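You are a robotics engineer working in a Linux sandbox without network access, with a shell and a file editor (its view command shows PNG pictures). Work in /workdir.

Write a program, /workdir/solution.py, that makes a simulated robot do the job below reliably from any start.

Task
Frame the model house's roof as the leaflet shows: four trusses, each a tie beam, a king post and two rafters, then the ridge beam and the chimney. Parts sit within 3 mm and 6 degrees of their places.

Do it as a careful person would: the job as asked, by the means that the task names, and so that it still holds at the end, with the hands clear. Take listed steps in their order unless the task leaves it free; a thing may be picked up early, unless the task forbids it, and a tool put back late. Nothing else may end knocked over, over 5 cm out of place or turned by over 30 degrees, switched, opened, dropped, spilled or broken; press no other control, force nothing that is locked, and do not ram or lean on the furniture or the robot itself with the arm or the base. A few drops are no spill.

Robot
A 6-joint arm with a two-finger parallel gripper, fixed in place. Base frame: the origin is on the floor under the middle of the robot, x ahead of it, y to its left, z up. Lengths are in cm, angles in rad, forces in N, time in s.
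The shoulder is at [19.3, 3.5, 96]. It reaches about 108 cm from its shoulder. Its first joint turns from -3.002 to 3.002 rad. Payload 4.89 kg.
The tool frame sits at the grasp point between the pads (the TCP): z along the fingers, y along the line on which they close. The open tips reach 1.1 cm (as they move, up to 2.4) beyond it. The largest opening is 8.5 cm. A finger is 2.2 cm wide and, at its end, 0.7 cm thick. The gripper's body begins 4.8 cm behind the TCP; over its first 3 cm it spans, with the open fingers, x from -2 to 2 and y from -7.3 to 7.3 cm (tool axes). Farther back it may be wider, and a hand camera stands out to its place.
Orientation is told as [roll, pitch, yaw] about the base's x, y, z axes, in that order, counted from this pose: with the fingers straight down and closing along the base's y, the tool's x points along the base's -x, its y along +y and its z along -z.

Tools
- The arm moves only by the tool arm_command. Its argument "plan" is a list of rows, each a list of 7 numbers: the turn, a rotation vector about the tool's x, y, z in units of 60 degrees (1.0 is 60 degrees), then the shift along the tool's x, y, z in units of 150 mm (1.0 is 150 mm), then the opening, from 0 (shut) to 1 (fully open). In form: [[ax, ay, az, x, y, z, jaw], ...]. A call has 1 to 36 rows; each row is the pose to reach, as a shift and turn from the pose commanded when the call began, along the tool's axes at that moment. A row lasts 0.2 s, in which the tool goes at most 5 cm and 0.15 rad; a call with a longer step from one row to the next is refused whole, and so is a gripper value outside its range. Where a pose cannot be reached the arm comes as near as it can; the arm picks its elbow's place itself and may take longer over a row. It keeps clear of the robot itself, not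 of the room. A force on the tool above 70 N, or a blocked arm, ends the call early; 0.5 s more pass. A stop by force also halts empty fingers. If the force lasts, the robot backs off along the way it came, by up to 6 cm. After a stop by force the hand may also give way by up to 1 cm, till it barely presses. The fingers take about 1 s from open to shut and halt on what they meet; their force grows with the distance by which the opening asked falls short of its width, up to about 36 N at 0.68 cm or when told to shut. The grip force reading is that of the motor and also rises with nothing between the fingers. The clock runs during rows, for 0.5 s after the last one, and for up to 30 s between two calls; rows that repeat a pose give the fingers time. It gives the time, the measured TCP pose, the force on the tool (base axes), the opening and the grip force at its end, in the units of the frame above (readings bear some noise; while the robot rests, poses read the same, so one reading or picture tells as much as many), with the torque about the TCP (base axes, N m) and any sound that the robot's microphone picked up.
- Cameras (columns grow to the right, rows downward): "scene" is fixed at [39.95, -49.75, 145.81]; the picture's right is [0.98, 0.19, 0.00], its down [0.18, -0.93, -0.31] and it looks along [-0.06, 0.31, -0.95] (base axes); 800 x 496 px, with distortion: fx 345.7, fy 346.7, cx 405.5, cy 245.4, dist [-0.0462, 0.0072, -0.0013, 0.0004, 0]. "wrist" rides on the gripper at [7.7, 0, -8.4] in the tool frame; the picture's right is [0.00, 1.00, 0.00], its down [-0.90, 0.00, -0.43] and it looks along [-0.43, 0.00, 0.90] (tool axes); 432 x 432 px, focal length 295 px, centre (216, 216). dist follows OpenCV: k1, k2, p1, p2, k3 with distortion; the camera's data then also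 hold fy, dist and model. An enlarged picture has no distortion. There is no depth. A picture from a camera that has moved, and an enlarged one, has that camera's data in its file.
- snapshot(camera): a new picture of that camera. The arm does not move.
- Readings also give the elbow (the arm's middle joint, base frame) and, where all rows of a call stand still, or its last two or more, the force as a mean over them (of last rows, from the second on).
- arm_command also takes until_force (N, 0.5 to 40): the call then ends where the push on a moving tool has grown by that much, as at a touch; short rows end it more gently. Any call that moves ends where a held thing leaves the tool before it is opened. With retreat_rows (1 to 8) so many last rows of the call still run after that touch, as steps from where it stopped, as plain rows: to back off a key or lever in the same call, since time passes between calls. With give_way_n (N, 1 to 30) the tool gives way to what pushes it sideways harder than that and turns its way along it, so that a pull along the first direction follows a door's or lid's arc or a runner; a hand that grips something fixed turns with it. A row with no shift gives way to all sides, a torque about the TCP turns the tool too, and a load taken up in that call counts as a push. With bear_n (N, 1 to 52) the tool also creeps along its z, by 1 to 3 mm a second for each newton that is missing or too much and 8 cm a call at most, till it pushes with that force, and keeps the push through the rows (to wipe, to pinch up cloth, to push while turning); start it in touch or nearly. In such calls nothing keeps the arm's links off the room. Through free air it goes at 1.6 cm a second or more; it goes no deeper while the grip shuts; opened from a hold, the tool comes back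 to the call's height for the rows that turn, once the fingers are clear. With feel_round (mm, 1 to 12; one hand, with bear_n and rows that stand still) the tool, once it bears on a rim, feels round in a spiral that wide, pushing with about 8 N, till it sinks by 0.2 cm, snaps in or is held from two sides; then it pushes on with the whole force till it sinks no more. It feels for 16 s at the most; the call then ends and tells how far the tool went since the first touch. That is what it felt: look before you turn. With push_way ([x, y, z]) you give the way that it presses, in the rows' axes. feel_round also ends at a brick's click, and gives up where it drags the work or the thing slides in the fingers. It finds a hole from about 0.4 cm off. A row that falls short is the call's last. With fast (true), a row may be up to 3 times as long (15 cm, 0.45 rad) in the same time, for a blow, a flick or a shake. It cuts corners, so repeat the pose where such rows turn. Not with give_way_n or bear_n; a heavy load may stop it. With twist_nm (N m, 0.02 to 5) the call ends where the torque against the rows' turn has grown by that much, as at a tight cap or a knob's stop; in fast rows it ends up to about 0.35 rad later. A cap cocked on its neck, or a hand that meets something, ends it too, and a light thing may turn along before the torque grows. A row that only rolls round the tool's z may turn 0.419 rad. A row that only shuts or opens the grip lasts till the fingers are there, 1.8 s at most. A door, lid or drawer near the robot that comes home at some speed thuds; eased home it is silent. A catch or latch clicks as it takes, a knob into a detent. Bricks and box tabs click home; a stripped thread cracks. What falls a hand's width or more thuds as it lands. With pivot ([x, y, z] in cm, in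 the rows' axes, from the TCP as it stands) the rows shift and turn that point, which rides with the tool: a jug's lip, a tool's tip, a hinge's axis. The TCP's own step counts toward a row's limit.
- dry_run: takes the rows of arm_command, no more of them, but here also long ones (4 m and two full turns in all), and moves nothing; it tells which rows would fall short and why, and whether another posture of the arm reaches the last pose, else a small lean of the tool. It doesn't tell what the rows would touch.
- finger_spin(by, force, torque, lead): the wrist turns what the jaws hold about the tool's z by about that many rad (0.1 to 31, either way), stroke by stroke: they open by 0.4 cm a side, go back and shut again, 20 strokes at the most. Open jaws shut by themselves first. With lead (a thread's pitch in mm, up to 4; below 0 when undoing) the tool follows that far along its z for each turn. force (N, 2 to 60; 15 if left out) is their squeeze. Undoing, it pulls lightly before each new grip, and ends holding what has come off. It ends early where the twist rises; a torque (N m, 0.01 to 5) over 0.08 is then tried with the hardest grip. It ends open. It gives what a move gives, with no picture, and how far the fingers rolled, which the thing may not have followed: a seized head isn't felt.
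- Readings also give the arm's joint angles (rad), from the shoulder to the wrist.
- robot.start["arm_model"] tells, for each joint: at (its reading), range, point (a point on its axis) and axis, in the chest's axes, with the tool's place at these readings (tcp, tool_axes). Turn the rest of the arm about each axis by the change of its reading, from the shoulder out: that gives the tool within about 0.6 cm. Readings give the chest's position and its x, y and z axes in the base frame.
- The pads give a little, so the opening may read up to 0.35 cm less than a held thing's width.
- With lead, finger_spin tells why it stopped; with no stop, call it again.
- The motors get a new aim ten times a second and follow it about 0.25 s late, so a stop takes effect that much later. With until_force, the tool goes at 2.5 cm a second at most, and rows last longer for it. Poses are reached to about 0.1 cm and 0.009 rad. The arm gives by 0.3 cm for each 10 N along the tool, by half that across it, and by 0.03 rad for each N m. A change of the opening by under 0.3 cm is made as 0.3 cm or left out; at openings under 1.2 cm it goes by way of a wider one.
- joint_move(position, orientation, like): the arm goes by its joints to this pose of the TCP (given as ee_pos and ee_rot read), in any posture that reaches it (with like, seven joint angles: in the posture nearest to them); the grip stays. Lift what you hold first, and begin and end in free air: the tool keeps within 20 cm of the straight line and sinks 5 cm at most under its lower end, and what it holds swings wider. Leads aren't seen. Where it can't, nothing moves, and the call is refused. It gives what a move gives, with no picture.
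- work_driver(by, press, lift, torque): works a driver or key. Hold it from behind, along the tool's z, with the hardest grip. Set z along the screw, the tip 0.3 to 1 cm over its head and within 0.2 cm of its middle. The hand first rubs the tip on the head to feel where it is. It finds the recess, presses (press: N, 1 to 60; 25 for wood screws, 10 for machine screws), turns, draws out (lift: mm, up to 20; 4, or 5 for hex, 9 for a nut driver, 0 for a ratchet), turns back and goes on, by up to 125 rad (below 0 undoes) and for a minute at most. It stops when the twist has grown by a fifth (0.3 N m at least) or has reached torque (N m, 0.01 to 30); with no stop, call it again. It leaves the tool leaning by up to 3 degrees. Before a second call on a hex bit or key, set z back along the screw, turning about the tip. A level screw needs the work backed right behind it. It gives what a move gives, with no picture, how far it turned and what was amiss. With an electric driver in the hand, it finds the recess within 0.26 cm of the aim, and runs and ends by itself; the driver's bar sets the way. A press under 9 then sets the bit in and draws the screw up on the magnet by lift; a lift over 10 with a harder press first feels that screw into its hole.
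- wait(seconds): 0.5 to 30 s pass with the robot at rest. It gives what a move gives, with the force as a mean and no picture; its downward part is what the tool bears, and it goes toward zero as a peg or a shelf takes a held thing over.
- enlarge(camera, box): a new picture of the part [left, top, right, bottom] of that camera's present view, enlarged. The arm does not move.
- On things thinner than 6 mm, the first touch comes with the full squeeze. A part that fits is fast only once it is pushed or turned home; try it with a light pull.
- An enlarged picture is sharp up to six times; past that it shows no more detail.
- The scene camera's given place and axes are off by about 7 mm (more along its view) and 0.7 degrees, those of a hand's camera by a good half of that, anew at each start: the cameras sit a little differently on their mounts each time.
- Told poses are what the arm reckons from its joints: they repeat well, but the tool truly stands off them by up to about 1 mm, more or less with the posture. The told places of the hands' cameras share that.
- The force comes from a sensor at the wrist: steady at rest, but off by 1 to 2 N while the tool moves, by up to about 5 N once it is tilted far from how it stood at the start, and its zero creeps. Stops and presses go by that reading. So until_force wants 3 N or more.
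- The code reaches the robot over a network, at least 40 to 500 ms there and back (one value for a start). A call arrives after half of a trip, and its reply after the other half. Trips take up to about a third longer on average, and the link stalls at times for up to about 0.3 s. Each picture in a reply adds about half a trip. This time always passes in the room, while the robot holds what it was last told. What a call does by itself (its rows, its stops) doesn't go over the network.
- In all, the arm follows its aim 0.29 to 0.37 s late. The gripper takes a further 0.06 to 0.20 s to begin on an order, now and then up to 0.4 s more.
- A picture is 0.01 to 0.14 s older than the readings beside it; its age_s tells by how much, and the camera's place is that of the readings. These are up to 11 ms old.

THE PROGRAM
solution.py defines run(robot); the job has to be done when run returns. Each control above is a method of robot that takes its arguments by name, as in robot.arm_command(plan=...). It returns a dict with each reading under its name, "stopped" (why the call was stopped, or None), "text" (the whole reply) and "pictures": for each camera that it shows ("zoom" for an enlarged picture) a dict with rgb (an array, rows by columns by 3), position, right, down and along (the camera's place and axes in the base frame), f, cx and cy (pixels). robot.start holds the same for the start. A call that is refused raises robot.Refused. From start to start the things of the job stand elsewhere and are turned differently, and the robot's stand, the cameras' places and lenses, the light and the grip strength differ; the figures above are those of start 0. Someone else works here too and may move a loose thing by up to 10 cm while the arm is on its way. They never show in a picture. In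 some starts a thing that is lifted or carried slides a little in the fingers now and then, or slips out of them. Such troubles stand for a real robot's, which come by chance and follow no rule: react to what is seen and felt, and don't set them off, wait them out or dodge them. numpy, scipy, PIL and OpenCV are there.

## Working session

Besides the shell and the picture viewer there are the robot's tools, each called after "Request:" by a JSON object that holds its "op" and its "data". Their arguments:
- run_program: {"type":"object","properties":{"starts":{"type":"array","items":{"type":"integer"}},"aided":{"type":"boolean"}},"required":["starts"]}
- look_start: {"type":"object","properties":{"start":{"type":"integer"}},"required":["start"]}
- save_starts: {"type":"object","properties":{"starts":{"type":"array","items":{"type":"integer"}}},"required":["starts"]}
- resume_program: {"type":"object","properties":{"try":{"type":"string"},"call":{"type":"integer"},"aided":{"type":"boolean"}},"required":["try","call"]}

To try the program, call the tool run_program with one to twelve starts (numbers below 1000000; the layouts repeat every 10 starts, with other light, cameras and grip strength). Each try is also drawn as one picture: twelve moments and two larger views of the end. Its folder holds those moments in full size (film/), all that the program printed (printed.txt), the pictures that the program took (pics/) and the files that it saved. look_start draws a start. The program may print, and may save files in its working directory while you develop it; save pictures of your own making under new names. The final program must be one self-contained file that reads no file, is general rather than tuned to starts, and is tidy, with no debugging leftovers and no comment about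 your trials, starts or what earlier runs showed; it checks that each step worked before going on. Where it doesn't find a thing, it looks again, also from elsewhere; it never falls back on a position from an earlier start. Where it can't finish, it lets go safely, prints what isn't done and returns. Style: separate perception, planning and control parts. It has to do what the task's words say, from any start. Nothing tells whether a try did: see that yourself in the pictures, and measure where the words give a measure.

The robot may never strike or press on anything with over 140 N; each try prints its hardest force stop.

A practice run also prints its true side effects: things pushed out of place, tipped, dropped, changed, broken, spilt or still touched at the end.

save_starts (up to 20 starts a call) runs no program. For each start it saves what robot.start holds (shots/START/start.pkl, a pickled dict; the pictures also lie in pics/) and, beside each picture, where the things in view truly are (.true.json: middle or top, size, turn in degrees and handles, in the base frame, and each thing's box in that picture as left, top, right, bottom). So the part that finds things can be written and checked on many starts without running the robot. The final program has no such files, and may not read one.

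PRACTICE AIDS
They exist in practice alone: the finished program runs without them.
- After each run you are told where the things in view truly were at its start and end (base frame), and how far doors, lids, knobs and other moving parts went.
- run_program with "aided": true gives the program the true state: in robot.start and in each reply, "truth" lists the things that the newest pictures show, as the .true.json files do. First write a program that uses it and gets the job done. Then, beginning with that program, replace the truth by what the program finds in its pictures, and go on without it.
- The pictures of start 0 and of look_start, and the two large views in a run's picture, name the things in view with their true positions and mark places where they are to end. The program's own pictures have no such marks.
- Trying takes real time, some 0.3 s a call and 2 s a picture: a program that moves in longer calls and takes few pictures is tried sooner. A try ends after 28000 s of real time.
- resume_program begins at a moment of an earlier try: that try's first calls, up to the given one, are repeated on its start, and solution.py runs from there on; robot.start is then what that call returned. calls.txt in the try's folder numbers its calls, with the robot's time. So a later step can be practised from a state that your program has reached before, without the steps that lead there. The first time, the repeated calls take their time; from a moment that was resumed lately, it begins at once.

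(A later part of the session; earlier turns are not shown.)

```bash
cd /workdir && cat src/50_plan*
```

```text
# ======================================================================================================
# Planning: grasps, and routes by which a part gets to its place
# ======================================================================================================

HOVER, LIFT, HOP_COST = 6.5, 3.0, 2.0
PLAYS = (1.6, 0.8)
BAR = unit((FOOT_KNEE - HEAD_KNEE, 0, -RAFTER_RISE))
BAR_MIDDLE, BAR_DEPTH = np.array([(FOOT_KNEE + HEAD_KNEE) / 2, 0, 0]), RAFTER_BLOCK * np.cos(RAFTER_SLOPE)
BLOCK_MIDDLES = [(s * (RAFTER_END - 1), 0, -s * (RAFTER_TOP - RAFTER_BLOCK / 2)) for s in (1, -1)]
# Where the pads can take a part: (point, closing direction, width).
GRIPS = {"tie": [((x, 0, 0), axis, 1.4) for x in (-7.5, -4.5, -1.7, 1.7, 4.5, 7.5) for axis in (Y, Z)],
         "ridge": [((x, 0, 0), axis, width) for x in (-6, -2, 2, 6) for axis, width in ((Y, 1.5), (Z, RIDGE_HEIGHT))],
         "post": [((0, 0, 7.6), X, 1.48), ((0, 0, 7.6), Y, 1.4), ((0, 0, 4.5), Y, 1.4)],
         "chimney": [((0, 0, z), axis, width) for z in (6, 8, 10) for axis, width in ((X, 2.76), (Y, 3.56))]
         + [((0, 0, 12.2), X, 3.2), ((0, 0, 12.2), Y, 4.0)],
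         "rafter": [(BAR_MIDDLE + along * BAR, axis, width) for along in (-1.6, 0, 1.6)
                    for axis, width in ((Y, 1.4), (np.cross(BAR, Y), BAR_DEPTH))]
         + [(middle, axis, width) for middle in BLOCK_MIDDLES for axis, width in ((Y, 1.4), (Z, RAFTER_BLOCK))]}


class Grasp:
    """The tool's pose in a part's frame, the width between the pads, and what speaks against it."""

    def __init__(self, T, width, cost=0.0):
        self.T, self.width, self.cost = T, width, cost
        self.hull = apply(T, hand_hull(round(width + PLAYS[1], 2)))


@functools.lru_cache(None)
def grasps_of(kind):
    """All grasps that have enough of a part between the pads and leave the rest of it clear of the hand."""
    shape, found = SHAPES[kind], []
    pad = np.array([(x, 0, -z) for x in np.arange(-1, 1.1, 0.2) for z in np.arange(0.1, 3.8, 0.2)])
    for (point, closing, width), side in itertools.product(GRIPS[kind], (1, -1)):
        across = frame(side * closing, unit(np.cross(closing, Y if abs(closing[1]) < 0.5 else X)), point)
        width = round(width, 2)
        for angle, depth in itertools.product(np.arange(0, 360, 15), (2.0, 1.2, 0.5, 0.2, -0.05, -0.4, -0.9)):
            tips = across @ turn(Y, angle * DEG) @ shift(0, 0, depth)
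            held = pad[np.all([shape.depth(apply(tips, pad + s * (width / 2 - 0.03) * Y)) < 0 for s in (1, -1)], axis=0)]
            area, T = 0.04 * len(held), tips @ shift(0, 0, -fingertip(width))
            if area < 1.05:
                continue
            points = apply(inv(T), shape.surface)
            if hand_distance(points, round(width + 0.3, 2), 1) < 0 or any(
                    hand_distance(points + back * Z, round(width + PLAYS[1], 2), 1) < 0 for back in (1.5, 3, 4.5)):
                continue
            lever = np.linalg.norm(apply(tips, held.mean(0)) - shape.centre)
            unseen = (points[:, 0] - 7.7 - 0.15 * (points[:, 2] + 8.4)).max() > 0
            found.append(Grasp(T, width, 1.6 / min(area, 4.5) + 0.1 * lever + 0.3 * unseen + 0.3 * max(0, -held[:, 2].mean() - 1.5)))
    return found


class Station:
    """A pose in which a part can rest, in its support's frame; the part sits in the support by the depth."""

    def __init__(self, local, support=None, depth=0.0, cost=0.0, place=None):
        self.local, self.support, self.depth, self.cost, self.place = local, support, depth, cost, place

    @property
    def T(self):
        return self.local if self.support is None else self.support.T @ self.local

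    @property
    def berth(self):
        return self.support.T[:3, :3] @ self.place.berth if self.place else np.zeros(3)


class Hop:
    """One carry: the grasp, the openings for taking and for leaving the part, and where it goes."""

    def __init__(self, grasp, to_take, to_leave, station):
        self.grasp, self.to_take, self.to_leave, self.station = grasp, to_take, to_leave, station


class Planner:
    """Chooses viewpoints, grasps and resting places from what the scene holds."""

    def __init__(self, kinematics, lens, scene):
        self.kinematics, self.lens, self.scene = kinematics, lens, scene
        self.failed = []

    def space(self, without=None):
        bodies = [body for body in self.scene.bodies + self.scene.lost if body is not without]
        return Space(self.kinematics, bodies, self.scene.table)

    def overhead(self, bearing, outward, sideways, height):
        """A pose with the fingers down and the camera looking away from the robot."""
        position = apply(shift(*self.kinematics.base[:2], 0) @ turn(Z, bearing), (outward, sideways, height))
        return shift(position) @ turn(Z, self.kinematics.bearing(position)) @ DOWN

    def survey(self, start, gap, stagger):
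        """Poses over the table around the house, row by row from the corner that is nearest to the start."""
        house, space, rows = self.scene.house.middle, self.space(), []
        bearing, reach = self.kinematics.bearing(house), np.linalg.norm((house - self.kinematics.base)[:2])
        side = 1 if self.kinematics.bearing(start[:3, 3]) < bearing else -1
        for row, outward in enumerate(reach + np.array((-20, -2, 16)) + 9 * stagger):
            for sideways in (np.arange(-48, 49, 24) + 16 * stagger * (-1) ** row) * side * (-1) ** row:
                poses = (self.overhead(bearing, share * outward, share * sideways, self.scene.table + 32)
                         for share in (1.0, 0.94, 0.88, 0.82, 1.15))
                rows += itertools.islice((T for T in poses if space.room(T, gap, self.scene.load) > 2.5), 1)
        return rows

    def has_failed(self, tools):
        """For each of some tool poses, how often one much like it has led to a setback."""
        return sum(((np.linalg.norm(tools[:, :3, 3] - T[:3, 3], axis=1) < 2.0) & (np.abs(tools[:, :3, 1] @ T[:3, 1]) > 0.9)
                    & (tools[:, :3, 2] @ T[:3, 2] > 0.9) for T in self.failed), np.zeros(len(tools)))

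    def viewpoints(self, points, count, distance, start, gap, subject=None, taken=()):
        """Tool poses that show some points from different sides, in the upper half of the picture."""
        middle, space, points = (points.min(0) + points.max(0)) / 2, self.space(), scattered(points, 16)
        blockers = [body for body in self.scene.bodies if subject is None or subject not in (body, body.bearer)]
        sight = self.lens.seat[:3, :3] @ unit((0, -0.27, 1))
        bearing, options = self.kinematics.bearing(middle), []
        for tilt, around in [(0, 0), *itertools.product((20, 38), range(0, 360, 45))]:
            way = apply(turn(Z, bearing + around * DEG) @ turn(Y, tilt * DEG), Z)
            shown = 1 - np.any([body.shape.hides(body.T, middle + 40 * way, points) for body in blockers] or [0], axis=0).mean()
            for yaw in (0, -70, 70):
                level = turn(Z, bearing + yaw * DEG) @ DOWN
                axis = np.cross(level[:3, :3] @ sight, -way)
                turned = turn(unit(axis), np.arcsin(np.linalg.norm(axis))) @ level
                for farther in (1.0, 1.25, 1.5):
                    T = shift(middle + farther * distance * way - apply(turned, self.lens.seat[:3, 3])) @ turned
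                    if space.room(T, gap, self.scene.load) > 2.5 and not self.has_failed(T[None])[0]:
                        options.append((T, way, (0.1 + shown) / farther ** 0.5))
                        break
        chosen, ways = [], [unit(view.T[:3, 3] - middle) for view in taken]

        def worth(option):
            T, way, shown = option
            novelty = min([np.linalg.norm(way - other) for other in ways] + [0.8]) if ways else way[2] - 0.2
            return shown ** 2 * novelty - 0.06 * apart(T, ([start] + chosen)[-1])[1]

        while options and len(chosen) < count:
            T, way, _ = max(options, key=worth)
            chosen, ways = chosen + [T], ways + [way]
        return chosen

    def sockets(self, kind, space):
        """The ways in which a part can be stood in an empty square socket."""
        floors = [(holder, shift(0, 0, HOLDER_TOP - SOCKET_DEPTH), 0.0) for holder in self.scene.of_kind("holder")]
        floors.append((self.scene.house, shift(SOCKET_X, 0, SOCKET_TOP - SOCKET_DEPTH), 2.0))
        for (support, floor, cost), quarter, standing in itertools.product(floors, range(4), STANDING[kind]):
            station = Station(floor @ turn(Z, quarter * np.pi / 2) @ standing, support, SOCKET_DEPTH, cost)
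            rim = (support.T @ floor)[2, 3] + SOCKET_DEPTH
            if all(space.load_room(SHAPES[kind], shift(0, 0, rise) @ station.T, rim + 0.2) > 0.6 for rise in (0, 2, 4)):
                yield station

    def inland(self, points):
        """How far points lie within the stretch of the table that is known to be there."""
        return -(points[..., :2] @ self.scene.ground.equations[:, :2].T + self.scene.ground.equations[:, 2]).max(-1)

    def free_spots(self, space, count=3):
        """Points on the table, well within reach, that are farthest from all things."""
        low, high = self.scene.ground.min_bound, self.scene.ground.max_bound
        grid = np.array(list(itertools.product(np.arange(low[0], high[0], 1.5), np.arange(low[1], high[1], 1.5))))
        strain = np.maximum(np.abs(np.linalg.norm(grid - self.kinematics.base[:2], axis=1) - 65) - 15, 0)
        room = np.minimum(cKDTree(space.coarse[:, :2]).query(grid)[0], self.inland(grid) + 2) - 0.2 * strain
        for _ in range(count):
            spot = grid[room.argmax()]
            room[np.linalg.norm(grid - spot, axis=1) < 10] = -np.inf
            yield spot

    def lying_places(self, kind, space):
        """The ways in which a part can be laid on a free stretch of the table."""
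        shape = SHAPES[kind]
        for spot, face, eighth in itertools.product(self.free_spots(space), resting_faces(kind, 0.2), range(8)):
            turned = turn(Z, eighth * np.pi / 4) @ inv(frame(np.cross(face[:3], (1, 2, 3)), -face[:3])) @ shift(-shape.centre)
            T = shift(*spot, self.scene.table - apply(turned, shape.corners)[:, 2].min()) @ turned
            if space.load_room(shape, T, self.scene.table) > 1.5:
                yield Station(T, cost=1.0)

    def estimates(self, stations, grasps):
        """For each station and grasp, what speaks against the two as far as can be told without looking at the room."""
        size, found = max(len(grasp.hull) for grasp in grasps), []
        holds, hulls = np.array([grasp.T for grasp in grasps]), np.array([np.resize(grasp.hull, (size, 3)) for grasp in grasps])
        for station in stations:
            tools, lowest = station.T @ holds, (hulls @ station.T[2, :3]).min(1) + station.T[2, 3]
            lean = np.arccos(np.clip(-tools[:, 2, 2], -1, 1))
            camera_below = np.maximum(-tools[:, 2, 0], 0) * (1 + (station.support is not None))
            found.append(np.where((lean < 80 * DEG) & (lowest > self.scene.table + 0.16),
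                                  0.8 * lean ** 2 + 0.8 * camera_below + 4 * self.has_failed(tools), np.inf))
        return found

    def rate(self, space, station, grasp):
        """What the lack of room costs at a station, and the opening with which the hand comes or goes."""
        T, best = station.T @ grasp.T, (np.inf, None)
        if space.hand_room(T, round(grasp.width + PLAYS[1], 2)) < 0.04:
            return best
        carrying = space.least_room([shift(0, 0, rise) @ T for rise in (0.0, 1.0, 2.2, station.depth + LIFT)], grasp.width)
        for play in PLAYS if carrying > (0.3 if station.place else 0.1) else ():
            gap = round(grasp.width + play, 2)
            room = min(carrying, play / 2, space.least_room(
                [shift(0, 0, 0.3) @ T] + [T @ shift(0, 0, -back) for back in (1.2, 2.6, 4.5)], gap))
            if room > 0.05 and space.hand_room(T @ shift(0, 0, -HOVER), gap) > 0.7:
                best = min(best, (0.4 / (room + 0.1), gap))
            if room >= 0.5:
                break
        return best

    def route(self, part, places, held=None, by_table=False):
        """The cheapest hops that take a part to one of the places, and their cost.

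        The part rests in the scene, or it is held by the given grasp. The room at a station is only looked
        into once a route would lead through it.
        """
        space = self.space(part)
        goals = [Station(T, self.scene.house, place.depth, 0.0, place) for place in places for T in place.poses]
        strays = Space(self.kinematics, [body for body in self.scene.loose_parts() if body is not part], self.scene.table)
        goals = [goal for goal in goals if min(strays.load_room(part.shape, shift(0, 0, rise) @ goal.T) for rise in (0, 2, 4)) > 0.1]
        stations = [Station(part.T), *goals, *self.sockets(part.kind, space),
                    *(self.lying_places(part.kind, space) if by_table else ())]
        grasps = grasps_of(part.kind) + [held] * (held is not None)
        plain = np.array(self.estimates(stations, grasps))
        cost, opening = plain + 0.55, np.full(plain.shape, np.nan)
        if held is not None:
            cost[0], cost[0, -1], opening[0] = np.inf, 0.0, 0.0
        fees, tolls = np.array([grasp.cost for grasp in grasps]) + HOP_COST, np.array([station.cost for station in stations])
        is_goal = np.array([station.place is not None for station in stations])
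        for _ in range(1500):
            value = np.where(is_goal, 0.0, np.inf)
            for _ in range(4):
                arriving = cost + value[:, None]
                arriving[0] = np.inf
                leaving = cost + arriving.min(0) + fees
                value = np.where(is_goal, 0.0, leaving.min(1) + tolls)
            if not np.isfinite(value[0]):
                break
            here, hops, settled = 0, [], True
            while not is_goal[here] and settled:
                ranked = [g for g in np.argsort(leaving[here])[:8] if np.isfinite(leaving[here, g])]
                g, there = ranked[0], arriving[:, ranked[0]].argmin()
                settled = not np.isnan(opening[[here, there], g]).any()
                for k in () if settled else ranked:
                    for s in (here, arriving[:, k].argmin()):
                        if np.isnan(opening[s, k]) and np.isfinite(cost[here, k]):
                            lack, gap = self.rate(space, stations[s], grasps[k])
                            cost[s, k], opening[s, k] = plain[s, k] + lack, gap or 0.0
                hops.append(Hop(grasps[g], opening[here, g], opening[there, g], stations[there]))
                here = there
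            if settled:
                return hops, value[0]
        return None, np.inf

    def queue(self, kind, latest):
        """The loose parts of a kind with what speaks against taking each, in the order in which to try them.

        What lies on the house or on top goes first, and then what lies nearest to the house.
        """
        house, found = self.scene.house, []
        for part in [part for part in self.scene.loose_parts() if part.kind == kind]:
            others = Space(self.kinematics, [body for body in self.scene.loose_parts() if body is not part], self.scene.table)
            covered = any(others.load_room(part.shape, shift(0, 0, rise) @ part.T) < -0.25 for rise in (0.8, 1.8, 3.0))
            on_house = house.shape.depth(apply(inv(house.T), [(*part.middle[:2], self.scene.table + 0.5)]))[0] < 0
            distance = np.linalg.norm((part.middle - house.middle)[:2]) - 30 * (part.middle[2] - self.scene.table > 1.0)
            found.append((10 * covered - 10 * on_house - 5 * (part is latest), distance, part))
        return [(part, toll) for toll, _, part in sorted(found, key=lambda entry: entry[:2])]

    def lookout(self, station, gap):
        """From where to look at a station first: so high that the load would clear its support even if that had been moved."""
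        load, space = self.scene.load, self.space()
        T = station.T @ inv(load.T)
        near = shift(station.berth + (station.depth + LIFT) * Z) @ T
        if station.support is None:
            return near
        top = max(body.corners[:, 2].max() for body in self.scene.bodies if station.support in (body, body.bearer))
        lowest = apply(near, np.vstack([hand_hull(gap), load.corners]))[:, 2].min()
        high = space.raised(near, max(0.0, top + 1 - lowest))
        return high if high is not None and space.room(high, gap, load) > 0.3 else near

    def over_free_table(self, gap):
        """A tool pose that holds the load as low-lying as can be, a little above a free stretch of the table."""
        load, space, options = self.scene.load, self.space(), []
        for spot, yaw, lean in itertools.product(self.free_spots(space), range(0, 360, 45), range(-60, 61, 15)):
            turned = turn(Z, yaw * DEG) @ DOWN @ turn(Y, lean * DEG)
            middle = apply(turned, load.middle)
            height = middle[2] - apply(turned, np.vstack([hand_hull(gap), load.corners]))[:, 2].min()
            T = shift((*spot, self.scene.table + height + 5) - middle) @ turned
            room = space.room(shift(0, 0, -3) @ T, gap, load)
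            options.append((height + 0.01 * abs(lean) + 5 * max(0, 1.5 - room) + 4 * self.has_failed(T[None])[0], T))
        return min(options, key=lambda option: option[0])[1]

    def slides(self, part, space):
        """Shifts along which a part could be drawn over what it lies on, those first after which most grasps reach it."""
        least, found = min(space.load_room(part.shape, part.T, self.scene.table), 0.2) - 0.2, []
        inland, grasps = min(self.inland(part.middle), 0) - 0.5, grasps_of(part.kind)[::3]
        for way in rings(0, 0, [(1, 0)], 12):
            for length in range(1, 13):
                station = Station(shift(length * way) @ part.T)
                if space.load_room(part.shape, station.T, self.scene.table) < least or self.inland(part.middle + length * way) < inland:
                    break
                if length % 3 == 0:
                    likely = np.flatnonzero(np.isfinite(self.estimates([station], grasps)[0]))
                    reaching = sum(np.isfinite(self.rate(space, station, grasps[k])[0]) for k in likely)
                    found.append((np.sqrt(reaching) - 0.05 * length, length * way))
        return [travel for _, travel in sorted(found, key=lambda pair: -pair[0])]

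    def drag(self, part):
        """For a part that no grasp reaches: a tool pose with the shut fingertips on top of it, and the shift that frees it."""
        space, back, touches = self.space(part), inv(part.T), []
        for point in np.unique([point for point, _, _ in GRIPS[part.kind]], axis=0):
            eye = apply(part.T, point) + 30 * Z
            top = eye - Z * min(part.shape.meet(k, apply(back, eye), -back[:3, 2]) for k in range(part.shape.block_count))
            for yaw, lean in itertools.product(range(0, 360, 30), (0, 15, -15, 30, -30, 45)):
                T = shift(top) @ turn(Z, yaw * DEG) @ DOWN @ turn(Y, lean * DEG) @ shift(1.1 * np.sign(lean), 0, -fingertip(0))
                touches.append((np.linalg.norm(top - part.middle) + 0.03 * abs(lean) + 4 * self.has_failed(T[None])[0], T))
        touches = [T for _, T in sorted(touches, key=lambda touch: touch[0])
                   if space.least_room([shift(0, 0, rise) @ T for rise in (0, 2, 5)], 0.0) > 0.3]
        for travel, T in itertools.product(self.slides(part, space) if touches else (), touches):
            if space.least_room(straight(T, shift(travel) @ T, 1.5), 0.0) > 0.3:
                return T, travel
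        return None
```

```bash
cd /workdir && cat src/70_survey* src/80_job*
```

```text
# ======================================================================================================
# The job: looking around
# ======================================================================================================

MOST_ZOOM, SAFE_HEIGHT, MOST_DOUBTS = 2.5, 16.0, 3


class Surveyor:
    """Takes the hand and its camera around the table, and keeps the scene up to date.

    Doubts gather with each setback; when they are too many, the whole table is looked at anew.
    """

    def __init__(self, robot):
        self.arm, self.scene, self.kinematics = Arm(robot), Scene(), Kinematics(robot.start)
        self.lens = Lens(robot.start["pictures"]["wrist"], self.arm.tool)
        self.planner = Planner(self.kinematics, self.lens, self.scene)
        self.scene.table, self.doubts = self.arm.tool[2, 3] - 24, 0
        self.staggers = itertools.cycle((0.5, -0.25, 0.25, -0.5, 0.0))

    @property
    def gap(self):
        return round(self.arm.gap if self.scene.load else self.arm.opening, 1)

    def go(self, T):
        """Takes the hand to a pose by a clear way."""
        arm, space, safe_height = self.arm, self.planner.space(), self.scene.table + SAFE_HEIGHT
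        legs = space.way(arm.aim, T, self.gap, self.scene.load)
        if legs is None and arm.aim[2, 3] < safe_height + 10 and arm.rise(5):
            legs = space.way(arm.aim, T, self.gap, self.scene.load)
        if legs and arm.follow(legs, safe_height):
            return
        self.planner.failed.append(T)
        if legs is None:
            raise Setback("no clear way for the arm")
        self.doubts = MOST_DOUBTS
        arm.rise(4)
        raise Setback("the arm was stopped on its way")

    def look(self, points=None):
        """A view from where the hand is, enlarged as far as some points allow."""
        zoom, centre = 1.0, None
        if points is not None:
            pixels = self.lens.pixels(apply(inv(self.arm.tool), points))
            zoom = min(MOST_ZOOM, self.lens.size / (1.15 * np.ptp(pixels, axis=0).max() + 30))
            centre = (pixels.min(0) + pixels.max(0)) / 2
        view, load = View(self.arm.photograph(zoom, centre), self.lens, self.arm.gap), self.scene.load
        if load:
            view.riders.append(Body(load.kind, view.tool @ load.T, rides=True))
        return view

    def look_round(self, points, count, distance, subject=None, taken=()):
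        """Views of some points from different sides."""
        views = []
        for T in self.planner.viewpoints(points, count, distance, self.arm.aim, self.gap, subject, taken):
            self.go(T)
            views.append(self.look(points))
        if not views:
            raise Setback("no place to look from")
        return views

    def view_house(self, count):
        house = self.scene.house
        return self.look_round(np.vstack([body.corners for body in (house, *self.scene.built.values())]), count, 36, house)

    def view_table(self, stagger):
        """Views that cover the table around the house."""
        views = []
        for T in self.planner.survey(self.arm.aim, self.gap, stagger):
            self.go(T)
            views.append(self.look())
        return views

    def find_house(self):
        """Sweeps the camera across the front of the robot till the house shows."""
        height, views = self.scene.table + 27, []
        bearings = (-28, 0, 28, 56)[::1 if self.kinematics.bearing(self.arm.tool[:3, 3]) < 14 * DEG else -1]
        for reach, bearing in [(50, b) for b in (*bearings, 84, -56)] + [(64, b) for b in range(-42, 71, 28)]:
            self.go(self.planner.overhead(bearing * DEG, reach, 0, height))
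            views.append(self.look())
            if len(views) > 1 and self.scene.find_house(views[-2:], height):
                return views
        raise Setback("the house is not to be seen")

    def survey(self):
        """Finds the house, the camera's true seat and all that stands on the table."""
        self.arm.opening, self.lens.error = FULL_GAP, np.eye(4)
        views = self.find_house() + self.view_house(4) + self.view_table(0.0)
        if not self.scene.calibrate(views):
            raise Setback("the views do not agree on the house")
        self.scene.detect_layout(views)
        for body in [body for body in self.scene.bodies if body.merit < CERTAIN and body.kind != "leaflet"]:
            self.inspect(body)
        if any(self.scene.missing(kind) for kind in COUNTS):
            self.scene.detect_layout(views + self.view_table(next(self.staggers)))

    def inspect(self, body):
        """Has a close look at a thing from several sides; tells whether it is there."""
        if body is self.scene.house:
            return self.scene.examine(body, self.view_house(4))
        if self.scene.examine(body, self.look_round(body.corners, 2, 14 + 1.6 * body.shape.radius, body)):
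            return True
        self.scene.lose(body)
        return False

    def check_roof(self):
        """Sees whether all that was built still sits in its place; what bears a part that does is taken to do so too."""
        scene, views = self.scene, self.view_house(3)
        if scene.track(scene.house, views) < 0.5 and scene.examine(scene.house, views):
            scene.track(scene.house, views)
        for place, part in reversed(list(scene.built.items())):
            bears = any(below is place for above in scene.built for _, below in above.joints)
            if not bears and not (scene.confirm(part, views) and scene.enter(part)):
                self.inspect(part)
        return views

    def take_stock(self):
        """Looks at the house and the whole table anew."""
        self.doubts = 0
        self.scene.take_stock(self.check_roof() + self.view_table(next(self.staggers)))

    def search(self, kind):
        """Looks for a missing thing of a kind: around where it last was, and then all over the table."""
        scene, views = self.scene, []
        for body in [body for body in scene.lost if body.kind == kind][:1]:
            for radius, count, distance in ((11, 3, 30), (22, 4, 40)):
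                middle = np.r_[body.middle[:2], scene.table + 2]
                views += self.look_round(middle + rings(0, 0, [(radius, 0)], 12), count, distance, body, views)
                scene.review(views)
                if scene.detect(kind, views, middle[:2] - radius - 8, middle[:2] + radius + 8, kind in PARTS):
                    return
        missing = scene.missing(kind)
        self.take_stock()
        scene.lost = [body for body in scene.lost if body.kind != kind]
        if scene.missing(kind) >= missing:
            raise Setback(f"a {kind} is not to be found")


# ======================================================================================================
# The job: building
# ======================================================================================================

MOST_STEPS, MOST_SETBACKS = 200, 40
GOOD_ENOUGH = {"tie": 6.0, "post": 6.0, "rafter": 14.0, "ridge": 6.0, "chimney": 6.0}


class Builder(Surveyor):
    """Takes the parts to their places, one carry at a time."""

    def __init__(self, robot):
        super().__init__(robot)
        self.latest = self.attempt = self.rechecked = None
        self.checked = 0

    def advance(self, places):
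        """Takes the part that is easiest to get one hop nearer to its place."""
        kind = places[0].kind
        queue = self.planner.queue(kind, self.latest)
        if not queue:
            return self.search(kind)
        for goals, by_table in ((places[:1], False), (places, True)):
            routes = []
            for part, toll in queue:
                if not part.examined and (kind == "rafter" or not part.flat) and (not self.inspect(part) or part.bearer):
                    return None
                hops, cost = self.planner.route(part, goals, by_table=by_table)
                routes += [(cost + toll, part, hops[0])] if hops else []
                if cost + toll < GOOD_ENOUGH[kind]:
                    break
            if routes:
                _, part, hop = min(routes, key=lambda route: route[0])
                self.take(part, hop)
                return self.put(hop)
        return self.drag([part for part, _ in queue])

    def drag(self, parts):
        """Draws one of some parts, which no grasp reaches, into the open under the shut fingertips."""
        arm = self.arm
        for part in parts:
            plan = self.planner.drag(part)
            if plan:
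                break
        else:
            raise Setback(f"no {parts[0].kind} can be reached")
        (T, travel), arm.opening, self.latest = plan, 0.0, part
        self.go(shift(0, 0, 4) @ T)
        self.planner.failed.append(T)
        arm.feel(shift(0, 0, -0.5) @ T, force=3, step=0.3)
        arm.rub(shift(travel) @ arm.aim, 4.0)
        self.scene.move(part, shift((arm.tool - T)[:3, 3] * (1, 1, 0)) @ part.T)
        arm.rise(5)
        self.inspect(part)

    def take(self, part, hop):
        """Takes a part from where it rests, and lifts it clear."""
        arm, scene, grasp = self.arm, self.scene, hop.grasp
        self.latest, self.attempt, arm.opening = part, part.T @ grasp.T, hop.to_take
        self.go(self.attempt @ shift(0, 0, -HOVER))
        view = self.look(part.corners)
        if not scene.follow(part, view) or part.merit < CERTAIN and not part.examined:
            self.inspect(part)
            raise Setback(f"a {part.kind} is not where it was")
        scene.review([view])
        T = view.place(part) @ grasp.T
        distance, angle = apart(self.attempt, T)
        if distance > 0.8 or angle > 0.12 or self.planner.space(part).hand_room(T, hop.to_take) < -0.1:
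            raise Setback(f"a {part.kind} lies otherwise than thought")
        if not arm.feel(T @ shift(0, 0, 2 - HOVER), T) and apart(arm.tool, T)[0] > 0.5:
            self.back_out(part, "the fingers met something on their way to")
        arm.grip(0)
        if abs(arm.gap - grasp.width) > 0.25:
            arm.grip(hop.to_take)
            self.back_out(part, "the fingers did not close on")
        scene.take_up(part, arm.tool, grasp)
        arm.held_width = grasp.width
        if not arm.feel(shift(0, 0, LIFT + part.sunk) @ arm.aim, force=15):
            arm.grip(hop.to_take)
            self.back_out(scene.set_down(arm.tool, part.sunk), "something holds back")

    def back_out(self, part, trouble):
        self.arm.draw_back(HOVER)
        self.inspect(part)
        raise Setback(f"{trouble} a {part.kind}")

    def sight(self, station):
        """Looks at the load over its station; tells the tool pose that would set it down there."""
        scene, load, support = self.scene, self.scene.load, station.support
        view = self.look(np.vstack([apply(T, load.shape.corners) for T in (self.arm.tool @ load.T, station.T)]))
        if not scene.track_load(view):
            self.arm.rise(station.depth + 2)
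            self.put_aside()
            raise Setback(f"the {load.kind} did not sit in the fingers as it should")
        if support is None:
            return station.T @ inv(load.T)
        if scene.track(support, [view]) < (0.25 if support is self.rechecked else 0.5):
            self.arm.rise(station.depth + 1)
            self.rechecked, self.attempt = support, self.attempt if support is self.rechecked else None
            self.inspect(support)
            raise Setback(f"the {support.kind} may have moved")
        play = scene.play(station.place) if station.place else np.eye(4)
        return view.place(support) @ play @ station.local @ inv(load.T)

    def aim_for(self, hop):
        """As sight; and makes sure that the hand still has room if the load has slid in it."""
        T, space = self.sight(hop.station), self.planner.space()
        distance, angle = apart(T, hop.station.T @ hop.grasp.T)
        if (distance > 0.3 or angle > 0.05) and min(
                space.hand_room(T, hop.to_leave), space.hand_room(T, self.gap) - 0.15 * bool(hop.station.place)) < 0:
            raise Setback(f"the hand has no room to put the {self.scene.load.kind} down")
        return T

    def misfit(self, T):
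        """How far the load's corners are, at most, from where they would be with the tool at T."""
        return np.abs(apply(self.arm.tool, self.scene.load.corners) - apply(T, self.scene.load.corners)).max(0)

    def put(self, hop):
        """Carries the load to its station, lets it down there and lets go."""
        arm, station = self.arm, hop.station
        self.attempt = station.T @ inv(self.scene.load.T)
        self.go(self.planner.lookout(station, self.gap))
        T = self.aim_for(hop)
        self.go(shift(station.berth + (station.depth + LIFT) * Z) @ T)
        for attempt in range(5):
            near = arm.feel(shift(station.berth + (station.depth + 1.3) * Z) @ T, shift(0, 0, station.depth + 0.5) @ T, force=5)
            if near and self.let_down(self.sight(station) if station.support else T, station, attempt):
                return self.let_go(hop.to_leave, station)
            arm.rise(max(0.6, T[2, 3] + station.depth + 1.3 - arm.aim[2, 3]))
            T = self.aim_for(hop)
        raise Setback(f"the {self.scene.load.kind} does not go into its place")

    def let_down(self, T, station, attempt):
        """Brings the load down from just above its station; tells whether it went home."""
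        arm, force = self.arm, 12 if station.place else 5
        if station.support:
            if self.misfit(T)[:2].max() > 0.06:
                arm.feel(shift(0, 0, station.depth + 0.2) @ T, force=5, step=0.2)
            entered, twist = arm.press(shift(0, 0, station.depth - 0.45) @ T, force, 0.14)
            if not entered and attempt >= 2 and arm.tool[2, 3] - T[2, 3] > station.depth - 0.3:
                arm.feel_round()
            elif not entered or twist > 0.2:
                return False
        arm.press(shift(0, 0, -0.2) @ T, force, 0.25)
        return self.misfit(self.sight(station)).max() < (0.25 if station.place else 0.6)

    def let_go(self, opening, station):
        """Opens the fingers, draws them back and sees how the part stands."""
        arm, scene = self.arm, self.scene
        arm.grip(opening)
        part = self.latest = scene.set_down(arm.tool, station.depth)
        arm.draw_back(HOVER)
        seen = scene.follow(part, self.look(part.corners)) and (scene.enter(part) or not station.place)
        if not seen and not (self.inspect(part) and (part.bearer or not station.place)):
            raise Setback(f"the {part.kind} did not stay as it was put")
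        self.rechecked, self.doubts = None, 0

    def put_aside(self):
        """Lays the load on a free stretch of the table, however it sits in the fingers."""
        self.go(self.planner.over_free_table(self.gap))
        self.lay_down()

    def lay_down(self):
        """Lowers the load till it rests on whatever is below, and lets go."""
        arm = self.arm
        arm.feel(shift(0, 0, self.scene.table + fingertip(0) - arm.aim[2, 3]) @ arm.aim)
        arm.grip(min(FULL_GAP, arm.gap + 2))
        self.scene.drop(arm.tool)
        arm.draw_back(HOVER)

    def carry_on(self, places):
        """Finds a new route for a load whose first one has come to nothing."""
        load = self.scene.load
        part, held = Body(load.kind, self.arm.tool @ load.T), Grasp(inv(load.T), self.arm.held_width)
        for by_table in (False, True) if places[0].kind == load.kind else ():
            hops, _ = self.planner.route(part, places, held, by_table)
            if hops:
                return self.put(hops[0])
        return self.put_aside()

    def step(self):
        """Does what is most pressing; tells whether there was anything left to do."""
        scene, places, self.attempt = self.scene, self.scene.open_places(), None
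        if scene.ground is None:
            self.survey()
        elif self.doubts >= MOST_DOUBTS:
            self.take_stock()
        elif scene.lost:
            self.search(scene.lost[0].kind)
        elif scene.load:
            self.carry_on(places)
        elif len(scene.built) != self.checked and (not places or places in STEPS):
            self.check_roof()
            self.checked = len(scene.built)
        elif places:
            self.advance(places)
        else:
            return False
        return True

    def build(self):
        setbacks = 0
        for _ in range(MOST_STEPS):
            try:
                if setbacks >= MOST_SETBACKS or not self.step():
                    return
            except Slip as slip:
                print(f"Trying again: {slip}.")
                self.scene.drop(self.arm.tool)
                self.arm.grip(3.0)
            except (Setback, self.arm.robot.Refused) as trouble:
                print(f"Trying again: {trouble}.")
                self.planner.failed += [self.attempt] * (self.attempt is not None)
                setbacks, self.doubts = setbacks + 1, self.doubts + 1

    def finish(self):
        """Leaves the hand empty and clear, and says what is not done."""
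        for release in (self.put_aside, self.lay_down):
            with contextlib.suppress(Setback, self.arm.robot.Refused):
                if self.scene.load:
                    release()
        with contextlib.suppress(Setback, self.arm.robot.Refused):
            self.arm.rise(self.scene.table + SAFE_HEIGHT + 6 - self.arm.aim[2, 3])
        undone = [place.name for step in STEPS for place in step if place not in self.scene.built]
        print(f"Not done: {', '.join(undone)}." if undone else "The roof is framed.")


def run(robot):
    builder = Builder(robot)
    builder.build()
    builder.finish()
```

```bash
cd /workdir && cat src/30_fit* src/32_find*
```

```text
# ======================================================================================================
# Perception: pictures, and laying a drawing over them
# ======================================================================================================

BRIGHTNESS_AND_HUES = np.array([[1 / 3, 1 / 3, 1 / 3], [1, -1, 0], [0.5, 0.5, -1]], np.float32).T
POSTURE_ERROR, BY_PAINT = 0.05, 0.5
FLAT = np.array([1.0, 1.0, 0.001, 0.0001, 0.0001, 0.3])
FREE = np.array([1.0, 1.0, 0.7, 0.25, 0.25, 0.3])


def camera_pose(picture):
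    axes = np.column_stack([picture["right"], picture["down"], picture["along"]])
    return pose(Rotation.from_matrix(axes).as_matrix(), picture["position"])


class Lens:
    """What all pictures of the hand camera share: its seat on the tool and the colour that it gives the table."""

    def __init__(self, picture, tool):
        self.told, self.error = inv(tool) @ camera_pose(picture), np.eye(4)
        self.f, self.size = picture["f"], picture["rgb"].shape[1]
        self.table_colour = None

    @property
    def seat(self):
        return self.told @ self.error

    def pixels(self, points):
        """Where points, given in the tool frame, show in the whole picture or come nearest to it."""
        seen = apply(inv(self.seat), points)
        return np.clip(seen[:, :2] / np.maximum(seen[:, 2:], 1) * self.f + self.size / 2, 0, self.size)


class View:
    """One picture. offset is how far the hand truly stood off its told place."""

    def __init__(self, picture, lens, gap):
        self.lens, self.told, self.offset = lens, camera_pose(picture), np.zeros(3)
        self.rgb, self.f = picture["rgb"], picture["f"]
        self.centre = np.array([picture["cx"], picture["cy"]]) - 0.5
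        self.size = np.array(self.rgb.shape[1::-1])
        self.tool, self.gap = self.told @ inv(lens.told), gap
        self.riders = [Body("hand", self.tool, hand_shape(round(gap, 1)), rides=True)]
        self.tones = cv2.GaussianBlur(self.rgb.astype(np.float32), (0, 0), 0.8) @ BRIGHTNESS_AND_HUES
        self.sketches, self.painted = {}, (None, None)

    @property
    def T(self):
        return self.told @ self.lens.error

    @property
    def paints(self):
        if self.painted[0] is not self.lens.table_colour:
            self.painted = self.lens.table_colour, paint_shares(self.rgb, self.lens.table_colour)
        return self.painted[1]

    def place(self, body):
        """Where the hand, at this picture's posture, would have to reckon the body to be."""
        return body.T if body.rides else shift(-self.offset) @ body.T

    def project(self, points):
        """Pixels and depths of points."""
        seen = apply(inv(self.T), points)
        return seen[..., :2] / np.maximum(seen[..., 2:], 0.01) * self.f + self.centre, seen[..., 2]

    def rays(self, pixels):
        """Directions through pixels, one unit deep."""
        flat = (pixels - self.centre) / self.f
        return np.concatenate([flat, np.ones_like(flat[..., :1])], -1) @ self.T[:3, :3].T

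    def shows(self, points, blockers):
        """Which points lie in the picture with nothing in front of them."""
        pixels, depth = self.project(points)
        shown = (pixels > 4).all(1) & (pixels < self.size - 5).all(1) & (depth > 1)
        eye = self.T[:3, 3]
        for body in blockers if shown.any() else ():
            to_body, which = body.middle - eye, np.flatnonzero(shown)
            if len(which) and (np.linalg.norm(np.cross(unit(points[which] - eye), to_body), axis=1) < body.shape.radius).any():
                shown[which] = ~body.shape.hides(body.T, eye, points[which])
        return shown


class Trace:
    """The edges of one body that one view should show, and where the picture has them."""

    def __init__(self, view, body, others):
        self.view, self.body, shape = view, body, body.shape
        to_eye = apply(inv(body.T), view.T[:3, 3]) - shape.edge_points
        thickness = shape.thickness[shape.edge_hull] * view.f / np.linalg.norm(to_eye, axis=1)
        grazing = np.clip(3 / thickness, 0.06, 0.3) * (shape.edge_kind != PEG)
        one, other = ((unit(to_eye) * normal).sum(1) > grazing for normal in (shape.edge_n1, shape.edge_n2))
        which = np.flatnonzero(np.where(shape.edge_kind == PEG, one != other, one | other))
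        blockers = [body] + [b for b in (*view.riders, *others) if b is not body and body.kind != "pads"]
        self.which = which[view.shows(apply(body.T, shape.edge_points[which]), blockers)]
        self.outline = (one != other)[self.which]
        self.telling = self.outline | (shape.edge_kind[self.which] == RIM)

    def search(self, reach):
        """Looks across each edge, reach cm to either side, for the nearest clear step.

        From afar that is where the body's paint ends, from near by it is any step in tone.
        """
        view, T, shape = self.view, self.view.place(self.body), self.body.shape
        self.points = apply(T, shape.edge_points[self.which])
        self.pixels, depth = view.project(self.points)
        self.scale = view.f / np.maximum(depth, 1)
        along, outward = (view.project(self.points + 0.01 * way[self.which] @ T[:3, :3].T)[0] - self.pixels
                          for way in (shape.edge_along, shape.edge_n1 + shape.edge_n2))
        self.length = np.minimum(1, 100 * np.linalg.norm(along, axis=1) / self.scale)
        along = unit(along)
        self.across = along[:, ::-1] * (1, -1)
        self.across *= np.where((self.across * outward).sum(1) < 0, -1, 1)[:, None]
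        self.reach = np.clip(reach * self.scale, 2.0, 60)[:, None]
        span = np.arange(-int(self.reach.max()) - 3, int(self.reach.max()) + 4)
        line = self.pixels[:, None] + span[:, None] * self.across[:, None]

        def profile(layer, zoom=1.0):
            return sum(cv2.remap(layer, (zoom * (line + side * along[:, None])).astype(np.float32), None, cv2.INTER_LINEAR,
                                 borderMode=cv2.BORDER_REPLICATE) for side in (-1.5, 0, 1.5)) / 3

        if reach > BY_PAINT:
            paint = profile(view.paints[LOOKS[self.body.kind][0]], 0.5)
            painted = (shape.edge_hull == 0) if self.body.kind in TWO_TONED else shape.edge_kind == CORNER
            step = 0.5 * np.maximum(paint[:, :-2] - paint[:, 2:], 0) * (self.outline & painted[self.which])[:, None]
        else:
            tones = profile(view.tones)
            step = np.linalg.norm(tones[:, 2:] - tones[:, :-2], axis=2) / (tones[:, 1:-1, 0] + 30)
        before, here, after, span = step[:, :-2], step[:, 1:-1], step[:, 2:], span[2:-2]
        merit = ((here >= before) & (here > after) & (np.abs(span) <= self.reach)) * np.minimum(here, 0.2)
        best = np.arange(len(merit)), (merit * np.exp(-(span / self.reach) ** 2)).argmax(1)
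        before, here, after = before[best], here[best], after[best]
        self.miss = span[best[1]] + np.clip((before - after) / np.minimum(before - 2 * here + after, -1e-9) / 2, -0.5, 0.5)
        self.clarity = (merit[best] > 0) * here ** 4 / (here ** 4 + 0.07 ** 4)
        return self

    def tally(self):
        """For each kind of edge, how much of it the picture bears out, and how much of it there is."""
        weight = self.search(0.12).length * self.telling
        good = weight * self.clarity / (1 + (self.miss / (1.5 * self.noise)) ** 4)
        return np.array([np.bincount(self.body.shape.edge_kind[self.which], amount, 3) for amount in (good, weight)])

    @property
    def noise(self):
        return np.hypot(0.55, 0.025 * self.scale)


def traces(bodies, views, others):
    found = [Trace(view, body, others) for view in views for body in bodies if not body.rides or body in view.riders]
    return [trace for trace in found if len(trace.which) >= 5]


def fit(spreads, views, others, reaches, axes=np.eye(3), drift=POSTURE_ERROR, lens_spread=None):
    """Moves bodies till their edges lie on those of the pictures; what they bear goes with them.

    spreads tells for each body how far off it may be: three shifts and three turns, in the given axes.
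    The views' offsets are found along with them, and so is the camera's seat if it has a lens_spread.
    """
    bodies, lens = list(spreads), views[0].lens
    standing = [body for body in dict.fromkeys([*bodies, *others]) if not body.rides]
    first_view = 6 * len(bodies)
    first_lens = first_view + 3 * len(views)
    spread = np.concatenate([*spreads.values(), np.full(3 * len(views), drift),
                             np.zeros(6) if lens_spread is None else lens_spread])
    stiffness = 1 / np.maximum(spread, 1e-6) ** 2
    moved, found = np.zeros(len(spread)), None
    moved[first_view:first_lens] = np.ravel([view.offset for view in views]) * (drift > 0)
    for reach in reaches:
        found = found or traces(bodies, views, standing)
        normal, pull = np.diag(stiffness), -stiffness * moved
        for trace in found:
            view, body = trace.search(reach).view, trace.body
            seen = apply(inv(view.T), trace.points)
            slope = np.column_stack([trace.across, -(trace.across * seen[:, :2]).sum(1) / seen[:, 2]]) * trace.scale[:, None]
            world = slope @ view.T[:3, :3].T
            J, slots = [-world * (not body.rides), -slope, -np.cross(seen, slope)], []
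            for mover in (body, body.bearer) if body.bearer in spreads else (body,):
                J += [world @ axes, np.cross(trace.points - mover.middle, world) @ axes]
                slots += [6 * bodies.index(mover) + k for k in range(6)]
            J, slots = np.hstack(J), np.r_[first_view + 3 * views.index(view) + np.arange(3), first_lens + np.arange(6), slots]
            tolerance = np.maximum(trace.noise, trace.reach[:, 0] / (1.5 if reach > BY_PAINT else 3))
            weight = trace.clarity * trace.length / (1 + (trace.miss / tolerance) ** 2) / (2 * trace.noise) ** 2
            normal[np.ix_(slots, slots)] += J.T @ (J * weight[:, None])
            pull[slots] += J.T @ (weight * trace.miss)
        change = np.linalg.solve(normal, pull)
        moved += change
        for body, step in zip(bodies, change[:first_view].reshape(-1, 6)):
            motion = shift(body.middle + axes @ step[:3]) @ turn(axes @ step[3:]) @ shift(-body.middle)
            for carried in [body] + [b for b in standing if b.bearer is body]:
                carried.T = motion @ carried.T
        for view, step in zip(views, change[first_view:first_lens].reshape(-1, 3)):
            view.offset = view.offset + step
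        if lens_spread is not None:
            lens.error = lens.error @ shift(change[-6:-3]) @ turn(change[-3:])
        if reach > 0.25:
            found = None


def agreement(body, views, others):
    """The share of a body's outline that the pictures bear out, and the share of it that they could."""
    good, total = np.sum([np.zeros((2, 3))] + [trace.tally() for trace in traces([body], views, others)], axis=(0, 2))
    return good / max(total, 1e-9), total / (0.25 * (body.shape.edge_kind != PEG).sum())


# ======================================================================================================
# Perception: finding things by their colour
# ======================================================================================================

# Logarithms of red over green, green over blue and brightness, each against the table's; and their spreads.
PAINTS = {"grey": ((0.0, 0.0, -0.1), (0.04, 0.05, 0.22)), "white": ((0.04, 0.09, 0.6), (0.04, 0.06, 0.2)),
          "pale": ((0.13, 0.29, 0.5), (0.035, 0.07, 0.35)), "tan": ((0.26, 0.36, 0.1), (0.04, 0.07, 0.35)),
          "red": ((0.51, 0.41, -0.25), (0.06, 0.07, 0.35)), "brick": ((0.58, 0.22, -0.6), (0.08, 0.05, 0.35)),
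          "dark": ((0.3, 0.25, -0.85), (0.08, 0.08, 0.25)), "black": ((0.0, 0.05, -0.9), (0.08, 0.08, 0.3))}
# For each kind: its own paint, the paints of what may be in front of it, and the fineness of the search in cm.
LOOKS = {"house": ("pale", (), 1.0), "leaflet": ("white", ("pale", "tan", "red", "brick", "dark"), 1.5),
         "chimney": ("brick", ("white",), 0.5), "post": ("dark", ("tan",), 0.4), "stand": ("tan", ("dark",), 0.5),
         "rack": ("tan", ("red",), 0.7), "holder": ("tan", ("red",), 0.4), "tie": ("pale", (), 0.45),
         "ridge": ("white", (), 0.45), "rafter": ("red", (), 0.4), "pads": ("black", (), 0)}
TWO_TONED = ("house", "leaflet", "chimney")
ALSO_PAINTED = {"house": ("white", "tan"), "leaflet": tuple(PAINTS), "chimney": ("red", "dark", "white"),
                "post": ("brick", "red", "tan"), "stand": ("pale",), "rack": ("pale", "dark"),
                "holder": ("pale", "dark"), "tie": ("white", "tan"), "ridge": (), "rafter": ("brick", "dark", "tan"),
                "hand": tuple(PAINTS)}
LONG_AXIS = {"tie": X, "ridge": X, "post": Z, "chimney": Z, "rafter": unit((FOOT_HOLE - HEAD_HOLE, 0, -RAFTER_RISE))}
LOOKALIKES = {"tie": turn(X, np.pi / 2), "ridge": turn(X, np.pi / 2), "rafter": turn(Y, np.pi)}


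def log_colours(rgb):
    red, green, blue = np.moveaxis(np.log(np.asarray(rgb, np.float32) + 4), -1, 0)
    return np.stack([red - green, green - blue, green], -1)


def table_colour(views):
    """The table is the least yellow of the broad, evenly lit stretches below the hand."""
    colours = np.vstack([log_colours(cv2.blur(view.rgb, (5, 5))[:260:4, ::4]).reshape(-1, 3) for view in views])
    colours = colours[np.abs(colours[:, 2] - np.median(colours[:, 2])) < 0.5]
    warmth = colours[:, 0] + colours[:, 1]
    return np.median(colours[warmth < np.percentile(warmth, 25)], axis=0)


def paint_shares(rgb, table):
    """For every second pixel, how likely each paint is."""
    colours = log_colours(cv2.GaussianBlur(rgb, (0, 0), 0.8)[::2, ::2]) - table
    bare = (np.abs(colours) < (0.04, 0.05, 0.4)).all(-1)
    colours[..., 2] -= np.median(colours[bare, 2]) if bare.mean() > 0.1 else 0
    likely = np.array([(1 + (((colours - mean) / spread) ** 2).sum(-1) / 8) ** -5.5 for mean, spread in PAINTS.values()])
    return dict(zip(PAINTS, (likely / (likely.sum(0) + 1e-4)).astype(np.float32)))


def sketch(view, body):
    """The depth of a body at every second pixel of a view; infinite where it is not."""
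    T = view.place(body)
    if body not in view.sketches or not np.array_equal(view.sketches[body][0], T):
        depths, back = np.full(view.size[::-1] // 2, np.inf, np.float32), inv(T)
        for k, corners in enumerate(body.shape.hulls):
            pixels, depth = view.project(apply(T, corners))
            (u0, v0), (u1, v1) = np.clip([pixels.min(0) / 2, pixels.max(0) / 2 + 1], 0, view.size // 2).astype(int)
            if u1 > u0 and v1 > v0 and depth.max() > 1:
                rays = view.rays(2.0 * np.stack(np.meshgrid(np.arange(u0, u1), np.arange(v0, v1)), -1)) @ back[:3, :3].T
                window = depths[v0:v1, u0:u1]
                np.minimum(window, body.shape.meet(k, apply(back, view.T[:3, 3]), rays), out=window)
        view.sketches[body] = T.copy(), depths if np.isfinite(depths).any() else None
    return view.sketches[body][1]


def votes(view, kind, known):
    """Pixel by pixel: how much speaks for an unknown thing of a kind, and the depth at which known things begin."""
    paint, in_front, _ = LOOKS[kind]
    shares = view.paints
    nearest, explained = np.full_like(shares[paint], 999), np.zeros(shares[paint].shape, np.uint8)
    for body in (*known, *view.riders):
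        depths = sketch(view, body) if body.kind != "pads" else None
        if depths is not None:
            nearest = np.minimum(nearest, depths)
            if paint in ALSO_PAINTED[body.kind] or paint == LOOKS[body.kind][0]:
                explained |= np.isfinite(depths)
    share = shares[paint]
    if kind == "ridge":
        width = int(2 * view.f / (view.T[2, 3] - known[0].T[2, 3])) + 2
        share = cv2.morphologyEx(share, cv2.MORPH_TOPHAT, np.ones((width, width)))
    against = 1 - share - 0.8 * sum(shares[other] for other in in_front)
    return share * (1 - cv2.dilate(explained, np.ones((3, 3)))) - 1.3 * against, cv2.erode(nearest, np.ones((3, 3)))


class Volume:
    """A grid of cells over the table that holds the views' mean vote for an unknown thing in each."""

    def __init__(self, views, kind, known, low, high):
        self.cell, self.low = LOOKS[kind][2], np.array(low, float)
        nx, ny, nz = np.ceil((high - self.low) / self.cell).astype(int) + 1
        total, count = np.zeros((2, nz, ny, nx), np.float32)
        for view in views:
            vote, nearest = votes(view, kind, known)
            blur = max(0.3, self.cell * view.f / np.linalg.norm(view.T[2, 3] - low[2]) / 5)
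            layers = np.dstack([cv2.GaussianBlur(vote, (0, 0), blur), nearest])
            lens = np.array([[view.f / 2, 0, view.centre[0] / 2], [0, view.f / 2, view.centre[1] / 2], [0, 0, 1]])
            matrix = lens @ (inv(view.T) @ pose(self.cell * np.eye(3), self.low))[:3]
            slant = (matrix[2, 0] * np.arange(nx) + matrix[2, 1] * np.arange(ny)[:, None]).astype(np.float32)
            for level in range(nz):
                plane = np.column_stack([matrix[:, :2], matrix[:, 3] + level * matrix[:, 2]])
                warped = cv2.warpPerspective(layers, plane, (int(nx), int(ny)), flags=cv2.INTER_NEAREST | cv2.WARP_INVERSE_MAP)
                depth = slant + np.float32(plane[2, 2])
                seen = (depth > 3) & (depth < warped[..., 1] + 1.5 * self.cell)
                total[level] += warped[..., 0] * seen
                count[level] += seen
        self.values = total / (count + 0.4)

    def best(self, cells, attitudes, probes, ring, count):
        """The best poses that put a body's middle in one of the cells, turned by one of the attitudes."""
        pad = int(np.linalg.norm(ring, axis=1).max() / self.cell) + 2
        values = np.pad(self.values, ((1, 1), (pad, pad), (pad, pad)))
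        values[0] = -1
        strides = np.array([1, values.shape[2], values.shape[1] * values.shape[2]])
        weights = np.r_[np.full(len(probes), 1 / len(probes)), np.full(len(ring), -0.3 / len(ring))].astype(np.float32)
        offsets = np.round(np.vstack([probes, ring]) @ attitudes.transpose(0, 2, 1) / self.cell) @ strides
        offsets, starts = offsets.T.astype(np.int32), ((cells + (pad, pad, 1)) @ strides).astype(np.int32)
        score = sum(values.take(starts[:, None] + offsets[k], mode="clip") for k in range(4)).ravel() * weights[0]
        pairs, done = np.arange(len(score)), 4
        for keep, upto in ((150000, 14), (15000, len(weights)), (count, len(weights))):
            if len(pairs) > keep:
                kept = np.argpartition(-score, keep)[:keep]
                pairs, score = pairs[kept], score[kept]
            where, how = np.divmod(pairs, len(attitudes))
            for k in range(done, upto):
                score += weights[k] * values.take(starts[where] + offsets[k, how], mode="clip")
            done = upto
        order = np.argsort(-score)
        return score[order], attitudes[how[order]], self.low + self.cell * cells[where[order]]


@functools.lru_cache(None)
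def probes_of(kind):
    """Points, counted from its middle, where a thing shows its own paint; and points around it that do not."""
    shape, cell = SHAPES[kind], LOOKS[kind][2]
    low, high = shape.corners.min(0), shape.corners.max(0)
    cloud = np.random.default_rng(0).uniform(low - 2.5 * cell, high + 2.5 * cell, (60000, 3))
    depth = shape.depth(cloud)
    inside, around = depth < -min(0.2, cell / 2), (depth > 1.3 * cell) & (depth < 2 * cell)
    x, y, z = cloud.T
    if kind == "house":
        inside &= (z < BASE_TOP) & ((np.abs(x) < WALL_X - 2.5) | (x < SOCKET_X) & (np.abs(y) > 4))
        around = around & (z > 0) & (z < BASE_TOP) | (depth < 0) & (z > WALL_TOP - 1)
    elif kind == "leaflet":
        inside, around = (depth < 0) & (z > 1) & (z < 18), (depth > 2) & (z > 0) & (z < 1) & (x < 0)
    elif kind == "chimney":
        inside &= (z > CHIMNEY_TENON) & (z < 9)
        around &= z < 9
    elif kind not in PARTS:
        inside &= (np.hypot(x, y) > 1.5) | (kind != "holder")
        around &= (z > 0) & (z < high[2])
    return scattered(cloud[inside], 48) - shape.centre, scattered(cloud[around], 48) - shape.centre


@functools.lru_cache(None)
def attitudes_of(kind, any_way):
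    """The ways in which a thing may be turned: as it was laid out, or any way at all."""
    step = min(10 * DEG, 1.5 * LOOKS[kind][2] / SHAPES[kind].radius)
    yaws = np.array([turn(Z, yaw)[:3, :3] for yaw in np.arange(0, 2 * np.pi, step)])
    if not any_way:
        return yaws[:len(yaws) // (1 if kind in ("house", "rack", "leaflet") else 2) + 1]
    axis = LONG_AXIS[kind]
    level = inv(frame(Y, axis) @ turn(Y, -np.pi / 2))
    rolls = {"rafter": np.arange(0, 360, 22.5), "post": np.arange(0, 180, 22.5), "chimney": (0, 45, 90, 135)}.get(kind, (0,))
    pitches = np.arange(0, 60 * DEG, 1.3 * step)
    pitches = np.r_[pitches, -pitches[1:] if axis is Z else [], [] if kind == "rafter" else -np.pi / 2]
    return np.vstack([yaws @ (turn(Y, pitch) @ turn(X, roll * DEG) @ level)[:3, :3] for pitch in pitches for roll in rolls])


def guesses(views, kind, known, low, high, any_way):
    """Poses at which an unknown thing of a kind may stand, in groups of rivals, the likeliest group first."""
    shape, (probes, ring) = SHAPES[kind], probes_of(kind)
    volume = Volume(views, kind, known, low, high)
    levels = np.arange(len(volume.values))
    if not any_way and kind != "house":
        levels = np.round([(shape.centre[2] - shape.corners[:, 2].min() + RACK_PLATE * (kind == "post")) / volume.cell]).astype(int)
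    size = 2 * int(min(shape.radius / 2, 1 if kind in LONG_AXIS else 9) / volume.cell) + 1
    height = 0 if any_way else int(np.round(np.median(probes[:, 2]) / volume.cell))
    levels = levels[(levels + height >= 0) & (levels + height < len(volume.values))]
    promise = np.array([cv2.blur(np.maximum(volume.values[level + height], 0), (size, size)) for level in levels])
    promise -= 0.01 * volume.cell * levels[:, None, None] * any_way
    attitudes = attitudes_of(kind, any_way)
    first = np.argsort(-promise, axis=None)[:min((promise > 0.08).sum(), 8000000 // len(attitudes))]
    if not len(first):
        return
    z, y, x = np.unravel_index(first, promise.shape)
    scores, turns, middles = volume.best(np.column_stack([x, y, levels[z]]), attitudes, probes, ring, 4000)
    points = probes[:24] @ turns.transpose(0, 2, 1) + middles[:, None]
    left = scores > 0.2
    while left.any():
        leader = left.argmax()
        distance = np.linalg.norm(middles - middles[leader], axis=1)
        rivals, group = np.flatnonzero(left & (distance < 2.5) & (scores > 0.7 * scores[leader])), []
        while len(rivals) and len(group) < (6 if any_way else 3):
            group.append(pose(turns[rivals[0]], middles[rivals[0]]) @ shift(-shape.centre))
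            taken = cKDTree(probes @ turns[rivals[0]].T + middles[rivals[0]])
            rivals = rivals[taken.query(points[rivals])[0].max(1) > 0.2 * shape.radius ** 0.5 + 2 * volume.cell]
        yield scores[leader], group
        left &= distance > 2.5
```

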